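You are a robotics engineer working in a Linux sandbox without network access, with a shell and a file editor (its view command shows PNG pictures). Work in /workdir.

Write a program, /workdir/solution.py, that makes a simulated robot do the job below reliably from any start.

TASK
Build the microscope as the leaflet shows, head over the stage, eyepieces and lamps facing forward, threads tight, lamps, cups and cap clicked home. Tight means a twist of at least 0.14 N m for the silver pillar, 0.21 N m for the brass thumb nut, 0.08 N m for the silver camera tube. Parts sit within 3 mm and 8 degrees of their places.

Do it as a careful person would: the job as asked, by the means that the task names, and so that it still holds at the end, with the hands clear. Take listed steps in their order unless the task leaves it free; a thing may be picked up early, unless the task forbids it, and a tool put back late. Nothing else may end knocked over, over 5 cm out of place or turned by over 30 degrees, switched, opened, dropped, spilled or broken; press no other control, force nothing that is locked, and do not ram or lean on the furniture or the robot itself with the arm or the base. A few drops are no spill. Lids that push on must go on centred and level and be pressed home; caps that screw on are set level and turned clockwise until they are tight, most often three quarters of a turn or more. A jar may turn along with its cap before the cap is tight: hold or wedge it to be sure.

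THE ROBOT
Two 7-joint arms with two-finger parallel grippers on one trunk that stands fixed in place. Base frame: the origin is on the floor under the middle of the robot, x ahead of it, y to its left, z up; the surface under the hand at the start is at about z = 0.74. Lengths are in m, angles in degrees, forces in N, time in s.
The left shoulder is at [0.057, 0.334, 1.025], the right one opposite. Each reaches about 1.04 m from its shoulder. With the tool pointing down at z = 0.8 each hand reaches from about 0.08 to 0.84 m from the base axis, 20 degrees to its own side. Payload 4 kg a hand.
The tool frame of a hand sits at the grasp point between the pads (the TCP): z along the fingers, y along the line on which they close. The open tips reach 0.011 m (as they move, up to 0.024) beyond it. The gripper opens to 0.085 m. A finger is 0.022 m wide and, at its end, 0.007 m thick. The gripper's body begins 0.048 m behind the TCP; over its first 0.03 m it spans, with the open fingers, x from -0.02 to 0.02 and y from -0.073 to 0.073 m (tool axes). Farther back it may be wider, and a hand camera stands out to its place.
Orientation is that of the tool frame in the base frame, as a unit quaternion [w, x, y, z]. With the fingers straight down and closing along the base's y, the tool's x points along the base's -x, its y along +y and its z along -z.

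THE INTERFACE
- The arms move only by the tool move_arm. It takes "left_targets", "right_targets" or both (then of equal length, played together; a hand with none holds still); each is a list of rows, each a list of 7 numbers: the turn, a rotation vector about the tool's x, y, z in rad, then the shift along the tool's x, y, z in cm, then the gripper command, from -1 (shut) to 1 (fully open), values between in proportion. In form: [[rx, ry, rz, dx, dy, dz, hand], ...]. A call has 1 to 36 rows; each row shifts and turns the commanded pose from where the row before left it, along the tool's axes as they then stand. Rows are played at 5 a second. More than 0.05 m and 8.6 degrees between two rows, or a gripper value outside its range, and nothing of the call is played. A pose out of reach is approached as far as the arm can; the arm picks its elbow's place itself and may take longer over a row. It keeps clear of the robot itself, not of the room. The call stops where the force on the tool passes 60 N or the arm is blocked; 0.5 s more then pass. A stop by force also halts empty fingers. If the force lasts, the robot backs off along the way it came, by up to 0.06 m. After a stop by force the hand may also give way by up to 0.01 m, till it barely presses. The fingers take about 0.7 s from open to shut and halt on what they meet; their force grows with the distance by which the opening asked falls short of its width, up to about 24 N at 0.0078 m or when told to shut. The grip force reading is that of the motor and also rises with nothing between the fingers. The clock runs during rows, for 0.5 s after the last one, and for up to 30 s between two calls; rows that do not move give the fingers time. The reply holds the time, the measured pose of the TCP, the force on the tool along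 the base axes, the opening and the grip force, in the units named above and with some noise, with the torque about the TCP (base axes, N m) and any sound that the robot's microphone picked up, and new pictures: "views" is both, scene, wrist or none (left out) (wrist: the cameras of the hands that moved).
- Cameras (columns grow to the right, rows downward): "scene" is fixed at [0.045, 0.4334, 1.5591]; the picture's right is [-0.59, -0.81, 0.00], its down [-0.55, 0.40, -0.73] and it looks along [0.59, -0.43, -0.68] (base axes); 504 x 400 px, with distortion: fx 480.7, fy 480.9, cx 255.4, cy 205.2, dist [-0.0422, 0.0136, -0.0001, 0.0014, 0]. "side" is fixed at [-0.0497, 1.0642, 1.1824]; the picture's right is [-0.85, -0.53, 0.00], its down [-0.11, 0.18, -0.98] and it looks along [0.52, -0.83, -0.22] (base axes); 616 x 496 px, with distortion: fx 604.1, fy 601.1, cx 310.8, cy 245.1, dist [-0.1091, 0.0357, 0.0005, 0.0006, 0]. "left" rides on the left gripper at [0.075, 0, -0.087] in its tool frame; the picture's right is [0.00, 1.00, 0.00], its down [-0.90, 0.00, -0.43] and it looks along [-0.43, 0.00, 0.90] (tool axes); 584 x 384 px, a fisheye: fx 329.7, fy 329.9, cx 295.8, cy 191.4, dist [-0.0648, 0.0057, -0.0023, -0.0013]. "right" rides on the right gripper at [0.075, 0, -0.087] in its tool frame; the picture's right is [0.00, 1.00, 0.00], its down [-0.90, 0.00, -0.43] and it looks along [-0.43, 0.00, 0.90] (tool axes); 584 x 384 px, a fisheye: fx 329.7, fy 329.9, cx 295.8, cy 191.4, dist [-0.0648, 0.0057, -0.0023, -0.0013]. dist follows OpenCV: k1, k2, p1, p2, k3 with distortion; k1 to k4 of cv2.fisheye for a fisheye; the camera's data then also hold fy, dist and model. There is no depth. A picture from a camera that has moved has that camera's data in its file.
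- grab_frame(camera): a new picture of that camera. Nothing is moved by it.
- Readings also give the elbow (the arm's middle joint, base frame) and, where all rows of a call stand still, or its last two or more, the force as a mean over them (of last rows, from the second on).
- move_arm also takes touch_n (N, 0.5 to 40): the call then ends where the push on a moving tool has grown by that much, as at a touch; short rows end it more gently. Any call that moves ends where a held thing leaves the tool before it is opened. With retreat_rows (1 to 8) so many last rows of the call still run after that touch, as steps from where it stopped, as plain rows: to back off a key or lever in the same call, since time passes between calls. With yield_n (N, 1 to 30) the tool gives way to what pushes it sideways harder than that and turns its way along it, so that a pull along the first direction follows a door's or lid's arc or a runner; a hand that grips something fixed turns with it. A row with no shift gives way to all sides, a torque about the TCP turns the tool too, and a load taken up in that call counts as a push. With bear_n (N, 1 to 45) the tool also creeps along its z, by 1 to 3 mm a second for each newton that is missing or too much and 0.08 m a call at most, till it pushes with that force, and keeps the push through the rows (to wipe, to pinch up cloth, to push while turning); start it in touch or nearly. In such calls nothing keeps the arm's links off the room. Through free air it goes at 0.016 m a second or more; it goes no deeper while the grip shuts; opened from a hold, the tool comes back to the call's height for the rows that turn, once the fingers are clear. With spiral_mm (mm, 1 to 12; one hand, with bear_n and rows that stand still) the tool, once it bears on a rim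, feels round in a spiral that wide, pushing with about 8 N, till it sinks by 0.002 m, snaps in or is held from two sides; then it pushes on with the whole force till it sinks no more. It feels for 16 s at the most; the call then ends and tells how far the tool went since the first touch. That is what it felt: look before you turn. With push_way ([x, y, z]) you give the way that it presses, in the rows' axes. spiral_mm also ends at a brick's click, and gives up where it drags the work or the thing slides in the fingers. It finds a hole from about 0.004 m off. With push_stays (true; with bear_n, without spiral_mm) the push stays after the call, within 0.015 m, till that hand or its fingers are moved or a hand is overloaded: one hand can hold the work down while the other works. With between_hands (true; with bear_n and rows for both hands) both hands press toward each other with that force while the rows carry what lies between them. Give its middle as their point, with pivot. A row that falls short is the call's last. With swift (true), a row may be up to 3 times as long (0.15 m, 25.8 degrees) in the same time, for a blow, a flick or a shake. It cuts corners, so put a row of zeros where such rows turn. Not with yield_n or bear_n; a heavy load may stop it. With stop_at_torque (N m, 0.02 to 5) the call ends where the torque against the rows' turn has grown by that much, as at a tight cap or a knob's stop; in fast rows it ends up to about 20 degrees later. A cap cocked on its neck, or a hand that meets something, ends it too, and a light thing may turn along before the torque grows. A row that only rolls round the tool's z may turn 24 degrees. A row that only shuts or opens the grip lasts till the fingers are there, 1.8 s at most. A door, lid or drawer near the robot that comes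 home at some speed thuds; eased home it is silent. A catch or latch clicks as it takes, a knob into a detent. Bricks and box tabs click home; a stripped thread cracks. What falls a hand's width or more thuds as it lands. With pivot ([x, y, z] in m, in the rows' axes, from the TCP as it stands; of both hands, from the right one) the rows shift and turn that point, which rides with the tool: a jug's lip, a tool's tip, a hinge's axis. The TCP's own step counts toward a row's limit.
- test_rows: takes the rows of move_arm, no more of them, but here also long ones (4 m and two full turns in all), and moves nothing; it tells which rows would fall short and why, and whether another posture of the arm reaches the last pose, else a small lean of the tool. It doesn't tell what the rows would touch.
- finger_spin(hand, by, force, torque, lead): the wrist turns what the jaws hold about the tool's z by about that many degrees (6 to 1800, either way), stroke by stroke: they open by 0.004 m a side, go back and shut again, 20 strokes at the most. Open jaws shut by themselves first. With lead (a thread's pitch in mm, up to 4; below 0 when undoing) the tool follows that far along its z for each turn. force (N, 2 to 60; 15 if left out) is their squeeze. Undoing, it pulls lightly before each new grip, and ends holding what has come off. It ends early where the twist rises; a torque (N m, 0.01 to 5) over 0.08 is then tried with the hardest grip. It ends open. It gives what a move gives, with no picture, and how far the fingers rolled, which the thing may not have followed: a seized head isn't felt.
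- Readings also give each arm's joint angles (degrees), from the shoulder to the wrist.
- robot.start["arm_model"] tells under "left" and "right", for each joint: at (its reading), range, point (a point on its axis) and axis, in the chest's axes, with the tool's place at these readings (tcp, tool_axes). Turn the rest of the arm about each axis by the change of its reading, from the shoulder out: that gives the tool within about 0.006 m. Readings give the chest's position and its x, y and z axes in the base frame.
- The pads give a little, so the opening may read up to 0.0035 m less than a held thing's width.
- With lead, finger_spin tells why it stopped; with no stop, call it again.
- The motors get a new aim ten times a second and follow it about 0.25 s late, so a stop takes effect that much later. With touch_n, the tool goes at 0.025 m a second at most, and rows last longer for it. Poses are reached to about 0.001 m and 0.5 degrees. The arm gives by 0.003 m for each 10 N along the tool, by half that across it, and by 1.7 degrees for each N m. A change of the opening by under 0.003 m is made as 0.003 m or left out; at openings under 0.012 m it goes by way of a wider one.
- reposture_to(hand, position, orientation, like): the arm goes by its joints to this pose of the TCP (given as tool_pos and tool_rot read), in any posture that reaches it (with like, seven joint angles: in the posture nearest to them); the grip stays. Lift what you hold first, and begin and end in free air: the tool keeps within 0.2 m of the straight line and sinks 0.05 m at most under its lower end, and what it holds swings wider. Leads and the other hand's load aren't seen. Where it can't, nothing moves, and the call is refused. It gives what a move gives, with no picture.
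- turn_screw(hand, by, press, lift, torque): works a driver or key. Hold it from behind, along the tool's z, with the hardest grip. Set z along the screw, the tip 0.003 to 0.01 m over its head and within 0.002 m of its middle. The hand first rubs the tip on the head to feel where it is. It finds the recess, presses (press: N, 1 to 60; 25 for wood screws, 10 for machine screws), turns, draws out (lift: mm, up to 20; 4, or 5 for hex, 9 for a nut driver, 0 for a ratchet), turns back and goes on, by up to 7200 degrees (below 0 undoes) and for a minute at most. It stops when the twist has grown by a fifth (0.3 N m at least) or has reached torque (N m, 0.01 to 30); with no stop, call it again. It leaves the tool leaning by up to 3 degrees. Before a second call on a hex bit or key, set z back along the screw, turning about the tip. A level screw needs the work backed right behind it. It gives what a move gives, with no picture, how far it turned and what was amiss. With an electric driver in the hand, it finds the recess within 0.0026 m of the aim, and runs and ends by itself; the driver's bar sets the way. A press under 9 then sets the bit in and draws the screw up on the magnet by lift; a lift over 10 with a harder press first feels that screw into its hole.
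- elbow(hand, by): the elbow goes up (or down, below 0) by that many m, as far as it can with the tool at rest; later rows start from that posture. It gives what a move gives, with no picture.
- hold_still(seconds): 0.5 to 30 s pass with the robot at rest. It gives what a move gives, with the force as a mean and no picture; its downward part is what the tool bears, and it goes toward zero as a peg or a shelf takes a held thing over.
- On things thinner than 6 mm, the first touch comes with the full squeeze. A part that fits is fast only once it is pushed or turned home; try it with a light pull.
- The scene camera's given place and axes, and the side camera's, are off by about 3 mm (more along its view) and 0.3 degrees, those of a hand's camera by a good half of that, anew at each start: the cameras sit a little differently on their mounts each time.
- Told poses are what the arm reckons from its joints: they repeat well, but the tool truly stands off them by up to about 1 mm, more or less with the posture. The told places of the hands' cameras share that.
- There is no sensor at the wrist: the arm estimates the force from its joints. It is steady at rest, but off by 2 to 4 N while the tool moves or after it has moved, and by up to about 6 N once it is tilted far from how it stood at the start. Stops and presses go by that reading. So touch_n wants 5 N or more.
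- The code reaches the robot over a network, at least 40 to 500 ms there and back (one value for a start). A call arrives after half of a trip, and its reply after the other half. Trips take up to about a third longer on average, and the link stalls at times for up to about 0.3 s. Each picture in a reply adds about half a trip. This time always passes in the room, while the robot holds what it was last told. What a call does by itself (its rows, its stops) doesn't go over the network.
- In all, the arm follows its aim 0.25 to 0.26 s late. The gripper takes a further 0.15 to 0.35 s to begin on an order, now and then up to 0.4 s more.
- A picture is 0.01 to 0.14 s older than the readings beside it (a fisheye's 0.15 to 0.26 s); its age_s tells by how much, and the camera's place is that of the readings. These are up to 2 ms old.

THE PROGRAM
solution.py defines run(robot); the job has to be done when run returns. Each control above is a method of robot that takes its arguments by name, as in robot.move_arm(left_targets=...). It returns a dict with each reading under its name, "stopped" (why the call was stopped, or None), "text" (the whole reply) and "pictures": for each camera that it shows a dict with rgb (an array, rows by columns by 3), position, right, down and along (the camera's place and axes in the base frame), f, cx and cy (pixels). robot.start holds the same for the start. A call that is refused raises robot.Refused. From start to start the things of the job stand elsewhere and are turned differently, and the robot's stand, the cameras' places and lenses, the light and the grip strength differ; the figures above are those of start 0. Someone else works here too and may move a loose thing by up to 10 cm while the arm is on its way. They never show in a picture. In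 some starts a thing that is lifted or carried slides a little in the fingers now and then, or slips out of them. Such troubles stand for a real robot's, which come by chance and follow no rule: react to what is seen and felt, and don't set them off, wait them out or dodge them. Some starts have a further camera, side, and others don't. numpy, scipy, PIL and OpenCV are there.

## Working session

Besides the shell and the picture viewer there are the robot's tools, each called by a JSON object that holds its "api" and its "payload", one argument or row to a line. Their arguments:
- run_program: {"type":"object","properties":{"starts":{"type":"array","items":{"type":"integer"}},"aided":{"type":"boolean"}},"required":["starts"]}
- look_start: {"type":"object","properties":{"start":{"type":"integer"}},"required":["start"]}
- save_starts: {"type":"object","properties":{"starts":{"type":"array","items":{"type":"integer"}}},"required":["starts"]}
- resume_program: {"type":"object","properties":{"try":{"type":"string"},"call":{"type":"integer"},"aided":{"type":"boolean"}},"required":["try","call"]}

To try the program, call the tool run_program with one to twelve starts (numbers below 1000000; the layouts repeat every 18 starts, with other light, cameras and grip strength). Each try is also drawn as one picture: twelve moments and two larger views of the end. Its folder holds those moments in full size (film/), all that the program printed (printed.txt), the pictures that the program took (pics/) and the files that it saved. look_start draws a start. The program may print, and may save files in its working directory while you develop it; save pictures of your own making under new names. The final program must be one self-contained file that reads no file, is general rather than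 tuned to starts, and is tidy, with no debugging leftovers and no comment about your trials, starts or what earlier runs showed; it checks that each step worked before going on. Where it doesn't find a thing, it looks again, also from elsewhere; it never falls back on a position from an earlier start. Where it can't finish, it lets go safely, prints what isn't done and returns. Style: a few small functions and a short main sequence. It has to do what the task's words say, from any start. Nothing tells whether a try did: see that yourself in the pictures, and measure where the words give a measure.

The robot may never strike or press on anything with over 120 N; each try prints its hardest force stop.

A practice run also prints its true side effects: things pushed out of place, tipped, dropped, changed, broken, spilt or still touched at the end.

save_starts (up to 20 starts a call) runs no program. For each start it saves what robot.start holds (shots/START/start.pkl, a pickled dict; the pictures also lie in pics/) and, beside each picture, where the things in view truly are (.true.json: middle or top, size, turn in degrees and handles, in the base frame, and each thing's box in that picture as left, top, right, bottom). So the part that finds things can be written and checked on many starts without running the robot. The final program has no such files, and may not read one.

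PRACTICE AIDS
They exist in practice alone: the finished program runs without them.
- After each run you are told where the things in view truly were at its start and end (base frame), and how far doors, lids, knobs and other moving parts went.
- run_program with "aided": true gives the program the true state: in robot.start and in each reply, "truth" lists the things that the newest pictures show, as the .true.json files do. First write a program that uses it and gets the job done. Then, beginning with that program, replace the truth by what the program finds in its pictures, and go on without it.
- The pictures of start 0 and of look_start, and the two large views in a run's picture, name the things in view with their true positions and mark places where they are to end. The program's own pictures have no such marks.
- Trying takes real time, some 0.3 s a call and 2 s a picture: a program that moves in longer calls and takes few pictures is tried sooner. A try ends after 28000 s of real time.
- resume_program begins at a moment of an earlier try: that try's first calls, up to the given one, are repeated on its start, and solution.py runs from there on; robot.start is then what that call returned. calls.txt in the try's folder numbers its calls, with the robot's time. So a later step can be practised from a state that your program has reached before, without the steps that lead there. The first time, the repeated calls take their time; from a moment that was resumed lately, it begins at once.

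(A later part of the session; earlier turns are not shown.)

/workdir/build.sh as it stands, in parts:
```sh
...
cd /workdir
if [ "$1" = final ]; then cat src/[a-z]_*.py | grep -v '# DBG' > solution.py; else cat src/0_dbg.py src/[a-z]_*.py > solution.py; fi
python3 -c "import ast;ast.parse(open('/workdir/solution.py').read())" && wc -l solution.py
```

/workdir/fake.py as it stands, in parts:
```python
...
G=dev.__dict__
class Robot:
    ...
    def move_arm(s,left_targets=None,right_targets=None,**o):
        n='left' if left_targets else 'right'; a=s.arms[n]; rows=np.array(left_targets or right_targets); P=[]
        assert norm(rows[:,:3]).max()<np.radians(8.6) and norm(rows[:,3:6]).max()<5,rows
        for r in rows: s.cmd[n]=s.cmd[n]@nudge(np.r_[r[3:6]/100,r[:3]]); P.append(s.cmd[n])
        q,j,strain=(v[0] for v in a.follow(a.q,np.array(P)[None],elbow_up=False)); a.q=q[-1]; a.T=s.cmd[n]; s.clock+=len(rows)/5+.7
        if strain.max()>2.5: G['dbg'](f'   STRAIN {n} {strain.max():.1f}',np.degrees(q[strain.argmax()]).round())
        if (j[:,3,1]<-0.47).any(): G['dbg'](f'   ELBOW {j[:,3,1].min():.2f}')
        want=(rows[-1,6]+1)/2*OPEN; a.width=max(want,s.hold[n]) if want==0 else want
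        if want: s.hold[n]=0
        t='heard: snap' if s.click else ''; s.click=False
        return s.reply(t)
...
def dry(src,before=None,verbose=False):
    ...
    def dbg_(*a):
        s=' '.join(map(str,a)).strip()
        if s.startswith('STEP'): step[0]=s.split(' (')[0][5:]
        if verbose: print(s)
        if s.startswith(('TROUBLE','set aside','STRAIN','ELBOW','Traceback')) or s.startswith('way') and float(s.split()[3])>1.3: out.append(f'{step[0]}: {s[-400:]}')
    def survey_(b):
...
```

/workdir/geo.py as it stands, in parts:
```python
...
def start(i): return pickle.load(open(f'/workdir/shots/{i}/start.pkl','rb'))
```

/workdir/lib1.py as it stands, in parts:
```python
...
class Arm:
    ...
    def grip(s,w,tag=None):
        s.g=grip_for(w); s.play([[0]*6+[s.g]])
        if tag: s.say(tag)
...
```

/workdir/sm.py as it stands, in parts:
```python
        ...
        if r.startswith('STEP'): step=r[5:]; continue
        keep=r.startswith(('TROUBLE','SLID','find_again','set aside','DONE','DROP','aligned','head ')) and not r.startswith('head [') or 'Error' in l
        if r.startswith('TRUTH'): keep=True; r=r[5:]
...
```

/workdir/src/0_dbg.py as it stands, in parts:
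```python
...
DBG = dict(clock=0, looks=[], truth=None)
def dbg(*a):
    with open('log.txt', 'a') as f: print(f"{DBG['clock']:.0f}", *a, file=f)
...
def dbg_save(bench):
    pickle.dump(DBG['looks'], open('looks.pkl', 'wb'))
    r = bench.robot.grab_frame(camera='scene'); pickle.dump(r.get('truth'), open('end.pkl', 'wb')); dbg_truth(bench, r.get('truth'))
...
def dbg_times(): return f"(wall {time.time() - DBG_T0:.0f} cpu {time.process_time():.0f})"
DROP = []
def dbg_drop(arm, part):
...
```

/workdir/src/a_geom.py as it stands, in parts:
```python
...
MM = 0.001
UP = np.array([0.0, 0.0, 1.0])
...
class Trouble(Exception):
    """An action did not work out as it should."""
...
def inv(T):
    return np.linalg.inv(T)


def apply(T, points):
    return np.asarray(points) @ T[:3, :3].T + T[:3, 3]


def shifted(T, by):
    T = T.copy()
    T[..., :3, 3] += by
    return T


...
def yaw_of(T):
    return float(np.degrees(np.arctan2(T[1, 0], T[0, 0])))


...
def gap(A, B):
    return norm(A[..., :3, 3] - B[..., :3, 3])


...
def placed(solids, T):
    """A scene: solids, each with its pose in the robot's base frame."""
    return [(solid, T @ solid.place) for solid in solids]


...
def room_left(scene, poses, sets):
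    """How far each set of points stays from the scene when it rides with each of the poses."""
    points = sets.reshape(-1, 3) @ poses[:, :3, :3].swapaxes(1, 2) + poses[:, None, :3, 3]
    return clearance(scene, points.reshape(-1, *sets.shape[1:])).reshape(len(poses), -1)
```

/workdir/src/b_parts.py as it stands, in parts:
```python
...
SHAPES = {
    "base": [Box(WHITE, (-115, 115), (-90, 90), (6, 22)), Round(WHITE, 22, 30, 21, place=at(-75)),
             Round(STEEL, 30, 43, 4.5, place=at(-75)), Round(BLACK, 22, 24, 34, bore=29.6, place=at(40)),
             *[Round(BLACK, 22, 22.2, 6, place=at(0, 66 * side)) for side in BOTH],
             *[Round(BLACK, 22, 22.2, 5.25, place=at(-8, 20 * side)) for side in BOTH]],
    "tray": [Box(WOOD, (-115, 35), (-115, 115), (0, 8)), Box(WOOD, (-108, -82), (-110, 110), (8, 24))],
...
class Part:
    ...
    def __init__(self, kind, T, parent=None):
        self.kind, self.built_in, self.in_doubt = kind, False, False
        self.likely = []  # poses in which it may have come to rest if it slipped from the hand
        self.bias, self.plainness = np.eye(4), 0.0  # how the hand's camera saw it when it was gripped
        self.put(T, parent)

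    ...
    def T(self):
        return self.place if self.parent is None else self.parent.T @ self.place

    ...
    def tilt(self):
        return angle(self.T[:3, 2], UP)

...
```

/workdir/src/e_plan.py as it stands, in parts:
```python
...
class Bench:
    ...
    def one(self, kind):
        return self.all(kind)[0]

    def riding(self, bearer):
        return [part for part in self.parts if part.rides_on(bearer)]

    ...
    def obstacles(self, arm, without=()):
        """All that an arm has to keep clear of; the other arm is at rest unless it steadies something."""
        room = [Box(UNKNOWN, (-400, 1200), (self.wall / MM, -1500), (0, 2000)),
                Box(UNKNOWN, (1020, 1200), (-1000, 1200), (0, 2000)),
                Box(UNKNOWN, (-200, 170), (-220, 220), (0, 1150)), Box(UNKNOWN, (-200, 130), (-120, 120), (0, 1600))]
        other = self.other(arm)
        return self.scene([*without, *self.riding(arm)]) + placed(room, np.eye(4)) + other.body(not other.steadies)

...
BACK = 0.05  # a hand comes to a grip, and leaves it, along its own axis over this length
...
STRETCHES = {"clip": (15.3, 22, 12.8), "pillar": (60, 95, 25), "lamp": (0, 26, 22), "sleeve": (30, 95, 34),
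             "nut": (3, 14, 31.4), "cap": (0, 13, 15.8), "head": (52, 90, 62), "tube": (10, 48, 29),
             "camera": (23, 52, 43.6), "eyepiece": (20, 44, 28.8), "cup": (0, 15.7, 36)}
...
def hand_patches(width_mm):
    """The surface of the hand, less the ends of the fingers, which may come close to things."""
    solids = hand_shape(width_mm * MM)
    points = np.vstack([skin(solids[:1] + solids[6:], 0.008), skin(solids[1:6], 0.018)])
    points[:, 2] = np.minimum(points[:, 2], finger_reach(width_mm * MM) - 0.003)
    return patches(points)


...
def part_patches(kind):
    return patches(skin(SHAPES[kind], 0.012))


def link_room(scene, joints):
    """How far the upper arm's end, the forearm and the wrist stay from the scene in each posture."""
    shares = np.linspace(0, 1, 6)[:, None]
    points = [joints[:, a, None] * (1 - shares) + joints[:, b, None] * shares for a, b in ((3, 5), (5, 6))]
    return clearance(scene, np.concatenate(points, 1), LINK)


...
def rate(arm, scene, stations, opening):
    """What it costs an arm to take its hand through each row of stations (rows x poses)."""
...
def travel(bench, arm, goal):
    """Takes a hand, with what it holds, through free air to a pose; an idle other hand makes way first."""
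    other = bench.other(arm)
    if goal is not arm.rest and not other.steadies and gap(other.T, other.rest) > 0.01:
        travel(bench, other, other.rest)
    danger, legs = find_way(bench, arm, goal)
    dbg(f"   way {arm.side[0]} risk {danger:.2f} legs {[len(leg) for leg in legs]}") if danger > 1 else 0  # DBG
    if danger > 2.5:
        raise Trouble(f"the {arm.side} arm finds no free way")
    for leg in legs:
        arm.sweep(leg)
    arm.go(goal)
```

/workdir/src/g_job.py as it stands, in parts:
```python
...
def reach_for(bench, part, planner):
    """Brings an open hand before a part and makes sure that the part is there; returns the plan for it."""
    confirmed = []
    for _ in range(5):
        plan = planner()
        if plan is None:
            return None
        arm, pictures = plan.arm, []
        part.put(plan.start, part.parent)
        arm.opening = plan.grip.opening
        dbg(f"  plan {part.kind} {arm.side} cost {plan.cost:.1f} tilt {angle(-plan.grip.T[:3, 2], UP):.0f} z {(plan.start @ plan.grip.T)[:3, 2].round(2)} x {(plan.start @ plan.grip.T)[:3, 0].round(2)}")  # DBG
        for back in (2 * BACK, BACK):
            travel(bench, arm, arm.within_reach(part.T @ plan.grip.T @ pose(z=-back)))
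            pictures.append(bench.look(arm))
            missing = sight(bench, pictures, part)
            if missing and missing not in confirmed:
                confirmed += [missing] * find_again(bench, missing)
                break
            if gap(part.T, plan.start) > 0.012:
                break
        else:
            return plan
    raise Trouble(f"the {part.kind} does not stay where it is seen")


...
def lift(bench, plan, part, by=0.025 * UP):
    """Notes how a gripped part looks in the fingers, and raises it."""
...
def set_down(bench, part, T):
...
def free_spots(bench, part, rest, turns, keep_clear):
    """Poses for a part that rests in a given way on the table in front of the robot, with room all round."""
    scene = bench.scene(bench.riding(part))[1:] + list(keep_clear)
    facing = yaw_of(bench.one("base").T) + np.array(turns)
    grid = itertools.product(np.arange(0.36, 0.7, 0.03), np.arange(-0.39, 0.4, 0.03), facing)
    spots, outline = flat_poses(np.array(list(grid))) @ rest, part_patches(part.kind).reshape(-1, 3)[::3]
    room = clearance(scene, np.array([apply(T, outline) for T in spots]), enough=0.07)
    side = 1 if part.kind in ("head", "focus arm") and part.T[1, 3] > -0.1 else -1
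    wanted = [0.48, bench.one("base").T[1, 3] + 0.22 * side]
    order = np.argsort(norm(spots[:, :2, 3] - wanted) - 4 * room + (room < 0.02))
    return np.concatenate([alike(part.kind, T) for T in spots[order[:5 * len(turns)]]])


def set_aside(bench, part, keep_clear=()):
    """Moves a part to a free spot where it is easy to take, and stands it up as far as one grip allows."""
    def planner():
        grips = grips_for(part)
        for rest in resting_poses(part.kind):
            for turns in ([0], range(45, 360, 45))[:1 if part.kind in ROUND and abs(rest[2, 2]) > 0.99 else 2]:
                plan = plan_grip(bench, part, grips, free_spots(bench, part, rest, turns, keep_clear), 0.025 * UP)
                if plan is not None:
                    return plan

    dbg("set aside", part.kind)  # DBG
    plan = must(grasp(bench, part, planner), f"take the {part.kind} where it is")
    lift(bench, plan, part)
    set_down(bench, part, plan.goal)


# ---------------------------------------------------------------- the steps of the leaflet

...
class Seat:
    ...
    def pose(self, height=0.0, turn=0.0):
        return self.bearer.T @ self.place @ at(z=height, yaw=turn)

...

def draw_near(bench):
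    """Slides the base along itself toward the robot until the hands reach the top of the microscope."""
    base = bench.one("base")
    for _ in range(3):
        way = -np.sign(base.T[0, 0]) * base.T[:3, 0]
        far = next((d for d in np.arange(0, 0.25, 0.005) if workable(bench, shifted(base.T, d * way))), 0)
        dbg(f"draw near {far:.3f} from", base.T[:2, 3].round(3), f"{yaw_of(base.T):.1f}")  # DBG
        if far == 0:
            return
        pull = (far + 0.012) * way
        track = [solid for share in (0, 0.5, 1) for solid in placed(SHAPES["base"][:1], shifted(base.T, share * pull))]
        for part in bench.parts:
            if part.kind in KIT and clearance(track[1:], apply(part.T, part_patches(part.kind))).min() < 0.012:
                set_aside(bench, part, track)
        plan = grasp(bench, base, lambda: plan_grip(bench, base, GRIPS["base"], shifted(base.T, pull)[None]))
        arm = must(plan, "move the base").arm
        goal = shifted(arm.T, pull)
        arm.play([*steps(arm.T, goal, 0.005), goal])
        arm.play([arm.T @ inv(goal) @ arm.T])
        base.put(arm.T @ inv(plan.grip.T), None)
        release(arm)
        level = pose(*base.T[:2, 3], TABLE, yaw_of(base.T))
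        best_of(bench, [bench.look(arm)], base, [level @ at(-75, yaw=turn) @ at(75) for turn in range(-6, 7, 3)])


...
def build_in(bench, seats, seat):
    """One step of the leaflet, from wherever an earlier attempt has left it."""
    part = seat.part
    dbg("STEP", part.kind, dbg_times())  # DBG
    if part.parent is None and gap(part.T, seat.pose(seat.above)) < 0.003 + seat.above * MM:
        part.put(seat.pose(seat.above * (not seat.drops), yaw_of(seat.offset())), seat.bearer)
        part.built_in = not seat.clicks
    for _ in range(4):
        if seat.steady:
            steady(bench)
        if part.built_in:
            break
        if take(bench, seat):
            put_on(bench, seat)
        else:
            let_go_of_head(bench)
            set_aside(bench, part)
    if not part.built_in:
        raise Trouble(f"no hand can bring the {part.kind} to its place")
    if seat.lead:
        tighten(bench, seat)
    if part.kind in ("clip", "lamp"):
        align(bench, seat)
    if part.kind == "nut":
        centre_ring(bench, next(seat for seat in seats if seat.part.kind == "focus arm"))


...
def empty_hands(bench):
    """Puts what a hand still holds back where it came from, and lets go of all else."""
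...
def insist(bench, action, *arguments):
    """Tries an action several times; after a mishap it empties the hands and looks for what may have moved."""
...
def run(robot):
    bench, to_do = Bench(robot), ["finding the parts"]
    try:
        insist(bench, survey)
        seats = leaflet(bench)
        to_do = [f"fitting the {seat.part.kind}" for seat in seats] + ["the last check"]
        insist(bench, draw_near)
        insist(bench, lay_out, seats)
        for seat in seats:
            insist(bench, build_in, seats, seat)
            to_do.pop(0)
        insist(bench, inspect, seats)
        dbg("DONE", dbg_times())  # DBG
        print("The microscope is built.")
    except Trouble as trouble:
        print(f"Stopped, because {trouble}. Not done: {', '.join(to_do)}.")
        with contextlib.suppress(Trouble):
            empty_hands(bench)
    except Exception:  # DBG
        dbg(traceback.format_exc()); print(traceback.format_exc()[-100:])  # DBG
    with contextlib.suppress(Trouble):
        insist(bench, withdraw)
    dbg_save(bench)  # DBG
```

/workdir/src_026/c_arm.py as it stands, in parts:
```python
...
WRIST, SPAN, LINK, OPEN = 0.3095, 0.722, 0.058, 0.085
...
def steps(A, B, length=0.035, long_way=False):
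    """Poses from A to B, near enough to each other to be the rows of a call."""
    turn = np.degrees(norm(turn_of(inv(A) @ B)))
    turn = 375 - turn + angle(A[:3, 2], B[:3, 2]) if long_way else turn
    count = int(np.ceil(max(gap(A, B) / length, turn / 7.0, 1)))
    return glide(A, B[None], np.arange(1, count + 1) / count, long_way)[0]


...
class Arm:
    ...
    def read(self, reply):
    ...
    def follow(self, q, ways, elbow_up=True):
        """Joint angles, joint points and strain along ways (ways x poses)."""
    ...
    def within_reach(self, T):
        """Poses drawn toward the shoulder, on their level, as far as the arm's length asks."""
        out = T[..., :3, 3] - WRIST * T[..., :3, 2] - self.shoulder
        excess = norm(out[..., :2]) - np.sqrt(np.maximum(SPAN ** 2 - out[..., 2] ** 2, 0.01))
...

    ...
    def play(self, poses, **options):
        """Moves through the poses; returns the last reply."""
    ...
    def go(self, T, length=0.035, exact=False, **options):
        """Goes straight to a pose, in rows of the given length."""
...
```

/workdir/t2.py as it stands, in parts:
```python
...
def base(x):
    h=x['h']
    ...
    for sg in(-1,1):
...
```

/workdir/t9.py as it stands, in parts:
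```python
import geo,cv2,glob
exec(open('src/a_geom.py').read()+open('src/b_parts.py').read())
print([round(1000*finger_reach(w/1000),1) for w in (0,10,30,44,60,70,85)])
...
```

```bash
cd /workdir && python3 - <<'EOF'
def sub(f,a,b,n=1):
    s=open(f).read(); assert s.count(a)>=1,(f,a); open(f,'w').write(s.replace(a,b,n))
sub('src/g_job.py','''            travel(bench, arm, arm.within_reach(part.T @ plan.grip.T @ pose(z=-back)))
            pictures.append''','''            stop = arm.within_reach(part.T @ plan.grip.T @ pose(z=-back))
            if back > BACK and np.isinf(rate(arm, bench.obstacles(arm), stop[None, None], OPEN)[0]):
                continue
            travel(bench, arm, stop)
            pictures.append''')
sub('src/e_plan.py','''legs {[len(leg) for leg in legs]}") if''','''legs {[len(leg) for leg in legs]}", dbg_way(bench, arm, legs, goal)) if''')
sub('src/0_dbg.py','DROP = []','''def dbg_way(bench, arm, legs, goal):
    scene, sets = bench.obstacles(arm), hand_patches(round(max(arm.width, arm.opening) / MM))
    for part in bench.riding(arm): sets = np.vstack([sets, apply(inv(arm.T) @ part.T, part_patches(part.kind))])
    poses = np.concatenate([arm.T[None], *legs, goal[None]]); _, j, s = (v[0] for v in arm.follow(arm.q, poses[None]))
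    r, l = room_left(scene, poses, sets).min(1) / MM, link_room(scene, j) / MM
    return f"hand {r[0]:.0f}/{r.min():.0f}@{r.argmin()}/{r[-1]:.0f} link {l[0]:.0f}/{l.min():.0f}@{l.argmin()}/{l[-1]:.0f} strain {s.max():.1f}"
DROP = []''')
EOF
./build.sh; ./par.sh fake.py "0 1 2 3 5 6 25:101 26:105" "7 8 10 12 14 16 25:103 26:107"
```

```text
1785 solution.py
== 0 clock 1723 calls 561 cpu 35 | : set aside tube | sleeve: way r risk 1.89 legs [3, 12, 10, 3] hand 10/10@0/30 link 30/30@0/30 strain 0.3 | The microscope is built.
== 1 clock 1734 calls 568 cpu 44 | : set aside nut | : ELBOW -0.48 | : set aside eyepiece | : set aside tube | sleeve: way r risk 1.88 legs [2, 8, 7, 3] hand 9/9@0/25 link 30/30@0/30 strain 0.3 | The microscope is built.
== 2 clock 1716 calls 549 cpu 50 | : set aside tube | sleeve: way r risk 1.97 legs [3, 8, 7, 3] hand 10/10@0/30 link 30/15@3/30 strain 0.1 | focus arm: way l risk 1.56 legs [3, 8, 10, 2] hand 17/15@23/15 link 30/30@0/30 strain 0.1 | focus arm: way l risk 1.39 legs [1, 8, 6, 2] hand 18/14@17/14 link 30/30@0/30 strain 0.1 | nut: way l risk 1.76 legs [2, 7, 6, 1] hand 15/15@16/15 link 30/30@0/30 strain 0.1 | The microscope is built.
== 3 clock 1746 calls 559 cpu 41 | : set aside tube | lamp: STRAIN left 5.8 [  -4.   49.  -15.  118. -110.   29.  168.] | lamp: STRAIN left 6.8 [  -4.   49.  -15.  118. -111.   29.  168.] | lamp: STRAIN left 4.9 [  -5.   48.  -15.  119. -109.   29.  167.] | sleeve: way r risk 1.89 legs [3, 7, 6, 3] hand 10/10@0/30 link 30/30@0/30 strain 0.2 | cap: way l risk 1.68 legs [1, 3, 18, 1] hand 30/18@22/26 link 30/30@0/30 strain 0.1 | The microscope is built.
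== 5 clock 1664 calls 531 cpu 35 | : set aside tube | sleeve: way r risk 2.15 legs [2, 9, 6, 3] hand 10/10@0/30 link 30/20@6/30 strain 0.1 | The microscope is built.
== 6 clock 1788 calls 598 cpu 57 | : ELBOW -0.52 | : set aside head | : set aside tube | : way l risk 1.51 legs [1, 6, 13, 1] hand 25/20@20/25 link 30/30@0/30 strain 0.1 | sleeve: way r risk 1.74 legs [21] hand 10/10@0/30 link 30/30@0/30 strain 0.2 | focus arm: way r risk 1.82 legs [1, 9, 20, 1] hand 10/10@0/14 link 30/30@0/30 strain 0.4 | eyepiece: ELBOW -0.49 | eyepiece: ELBOW -0.48 | eyepiece: ELBOW -0.47 | The microscope is built.
== 25:101 clock 1669 calls 528 cpu 48 | : set aside tube | : way r risk 1.61 legs [1, 6, 12, 1] hand 11/11@0/25 link 30/30@0/30 strain 0.1 | sleeve: way r risk 1.89 legs [3, 6, 6, 3] hand 10/10@0/30 link 30/22@3/30 strain 0.2 | camera: ELBOW -0.47 | The microscope is built.
== 26:105 clock 1727 calls 570 cpu 49 | : set aside eyepiece | : set aside tube | sleeve: way r risk 1.89 legs [3, 8, 7, 3] hand 10/10@0/30 link 30/24@3/30 strain 0.1 | focus arm: way l risk 2.27 legs [2] hand 15/8@1/10 link 30/30@0/30 strain 0.1 | focus arm: way l risk 2.29 legs [1, 9, 6, 1] hand 10/10@0/14 link 30/30@0/30 strain 0.1 | The microscope is built.
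== 7 clock 248 calls 165 cpu 49 | : set aside head | : set aside tube | : way l risk 2.64 legs [2, 10, 17, 2] hand 25/9@30/23 link 30/30@0/30 strain 0.1 | : TROUBLE the left arm finds no free way | Stopped, because the left arm finds no free way. Not done: fitting the plate, fitting the clip, fitting the clip, fitting the pillar, fitting the lamp
== 8 clock 1616 calls 499 cpu 30 | sleeve: way r risk 2.01 legs [3, 6, 5, 3] hand 10/10@0/30 link 30/15@3/30 strain 0.3 | The microscope is built.
== 10 clock 1705 calls 558 cpu 31 | : set aside cup | : set aside tube | sleeve: way r risk 1.74 legs [3, 14, 15, 2] hand 9/9@0/22 link 30/30@0/30 strain 0.2 | The microscope is built.
== 12 clock 1679 calls 536 cpu 35 | : ELBOW -0.52 | : set aside head | : set aside tube | lamp: way r risk 2.01 legs [1, 10, 11, 5] hand 25/10@26/15 link 30/21@22/22 strain 0.1 | lamp: ELBOW -0.52 | lamp: ELBOW -0.51 | lamp: ELBOW -0.50 | lamp: ELBOW -0.48 | The microscope is built.
== 14 clock 1724 calls 554 cpu 56 | : set aside tube | sleeve: way r risk 1.89 legs [3, 8, 7, 3] hand 10/10@0/30 link 30/17@3/30 strain 0.1 | eyepiece: way r risk 1.41 legs [7, 12, 6, 2] hand 25/14@27/14 link 30/21@25/26 strain 0.1 | eyepiece: way r risk 1.52 legs [1, 22, 6] hand 30/30@4/30 link 15/13@1/30 strain 0.1 | cup: way r risk 1.38 legs [1, 10, 33, 1] hand 30/30@0/30 link 13/10@1/30 strain 0.1 | The microscope is built.
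== 16 clock 1743 calls 566 cpu 40 | : set aside cap | : set aside tube | sleeve: way r risk 1.74 legs [3, 14, 12, 2] hand 9/9@0/30 link 30/18@3/30 strain 0.1 | cap: way l risk 2.01 legs [20] hand 30/15@7/22 link 30/30@0/30 strain 0.1 | The microscope is built.
== 25:103 clock 1717 calls 556 cpu 38 | : set aside tube | : set aside eyepiece | sleeve: way r risk 1.89 legs [3, 8, 7, 3] hand 10/10@0/30 link 30/30@0/30 strain 0.1 | The microscope is built.
== 26:107 clock 1744 calls 555 cpu 28 | : set aside cup | : set aside tube | sleeve: way r risk 1.74 legs [3, 14, 35, 2] hand 9/9@0/30 link 30/30@3/30 strain 0.2 | The microscope is built.
```

```bash
cd /workdir && python3 - <<'EOF'
def sub(f,a,b,n=1):
    s=open(f).read(); assert s.count(a)>=1,(f,a); open(f,'w').write(s.replace(a,b,n))
g='src/g_job.py'
sub(g,'wanted = [0.48, bench.one("base").T[1, 3] + 0.22 * side]','wanted = [0.48, 0.2 * side]')
sub(g,'''    scene = bench.scene(bench.riding(part))[1:] + list(keep_clear)
''','''    scene = bench.scene(bench.riding(part))[1:] + list(keep_clear)
    scene += [solid for T in part.bad_spots for solid in placed(SHAPES[part.kind], T)]
''')
sub(g,'''    lift(bench, plan, part)
    set_down(bench, part, plan.goal)
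''','''    lift(bench, plan, part)
    part.bad_spots.append(plan.goal)
    set_down(bench, part, plan.goal)
    part.bad_spots.pop()
''')
sub('src/b_parts.py','        self.bias, self','        self.bad_spots = []  # where it could not be set down\n        self.bias, self')
sub('src/e_plan.py','if danger > 2.5:','if danger > 3:')
sub(g,'''    if part.parent is None and gap(part.T, seat''','''    if not bench.one("pillar").built_in:
        draw_near(bench)
    if part.parent is None and gap(part.T, seat''')
sub(g,'''        dbg(f"draw near {far:.3f} from", base.T[:2, 3].round(3), f"{yaw_of(base.T):.1f}")  # DBG
        if far == 0:
            return
''','''        if far <= slack:
            return
        dbg(f"draw near {far:.3f} from", base.T[:2, 3].round(3), f"{yaw_of(base.T):.1f}")  # DBG
''')
sub(g,'def draw_near(bench):','def draw_near(bench, slack=0.0):')
sub(g,'        draw_near(bench)\n','        draw_near(bench, 0.005)\n')
sub(g,'''        insist(bench, lay_out, seats)
''','''        dbg("SURVEYED", dbg_times())  # DBG
        if dbg_rescue(bench, seats): return dbg_save(bench)  # DBG
        insist(bench, lay_out, seats)
''')
s=open('src/0_dbg.py').read(); a=s.index('DROP = []')
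s=s[:a]+'''DROP = []
RESCUE = 0.5
def dbg_drop(arm, part):
    if part.kind in DROP and not getattr(part, 'dbg_dropped', 0):
        part.dbg_dropped = 1; r = np.random.default_rng(int(DBG['clock'] * 10))
        h = r.uniform(0.015, 0.04); dbg('DROP', part.kind, round(h / MM + 25))
        lean = r.uniform(0, 28 if part.kind in STRETCHES else 12); a = r.uniform(0, 360); P = pose(*part.T[:3, 3]) @ pose(yaw=a)
        arm.go(shifted(arm.T, h * UP))
        arm.play(steps(arm.T, arm.within_reach(shifted(P @ pose(pitch=lean) @ inv(P) @ shifted(arm.T, -h * UP), h * UP))))
        held, arm.held_width, arm.opening = arm.held_width, 0, min(arm.width + 0.02, OPEN)
        arm.play([arm.T] * 3); arm.play([arm.T @ pose(z=-0.02)])
        arm.held_width, arm.opening = held, 0
        arm.play([arm.T]); arm.play([arm.T] * 3)
def dbg_rescue(bench, seats):
    r = np.random.default_rng(int(abs(sum(bench.robot.start['left_tool_pos'])) * 1e4) + int(DBG['clock'] * 10))
    if r.uniform() >= RESCUE or not hasattr(bench.robot, 'grab_frame'): return False
    def stand_up(bench, part):
        if not getattr(part, 'dbg_dropped', 0): set_aside(bench, part)
        for _ in range(4):
            set_aside(bench, part)
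            if part.tilt() < 30: return
        raise Trouble('still lying')
    for k in r.permutation([0, 1, 3, 4, 6, 7, 8, 10, 11, 12, 13, 14, 15, 17]):
        seat = seats[k]; DROP[:] = [seat.part.kind]; dbg('RESCUE', seat.part.kind, dbg_times())
        if DBG['clock'] > 1900: break
        try:
            insist(bench, build_in, seats, seat) if k in (0, 1, 4) else insist(bench, stand_up, seat.part)
            dbg('RESCUED', seat.part.kind)
        except Trouble:
            dbg('LOST', seat.part.kind); seat.part.in_doubt = False
            with contextlib.suppress(Trouble): empty_hands(bench)
        except Exception: dbg(traceback.format_exc()); break
    return True
'''
open('src/0_dbg.py','w').write(s)
sub('fake.py',"if (j[:,3,1]<-0.47).any(): G['dbg'](f'   ELBOW {j[:,3,1].min():.2f}')","if (j[:,3,1]<s.bench.wall+0.07).any(): G['dbg'](f'   ELBOW {j[:,3,1].min():.2f} wall {s.bench.wall:.2f}')")
sub('fake.py',"float(s.split()[3])>1.3","float(s.split()[3])>2.1")
sub('sm.py',"'DONE','DROP',","'DONE','DROP','RESCUE','LOST','SURVEYED','draw near',")
EOF
./build.sh; ./par.sh fake.py "7 6" "12 25:102 25:104"
```

```text
1816 solution.py
== 7 clock 1730 calls 565 cpu 82 | : set aside head | : set aside tube | The microscope is built.
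== 6 clock 1782 calls 594 cpu 65 | : set aside head | : set aside tube | The microscope is built.
== 12 clock 1681 calls 536 cpu 54 | : set aside head | : set aside tube | The microscope is built.
== 25:102 clock 1676 calls 534 cpu 46 | : set aside head | : set aside tube | The microscope is built.
== 25:104 clock 1724 calls 555 cpu 59 | : set aside tube | The microscope is built.
```

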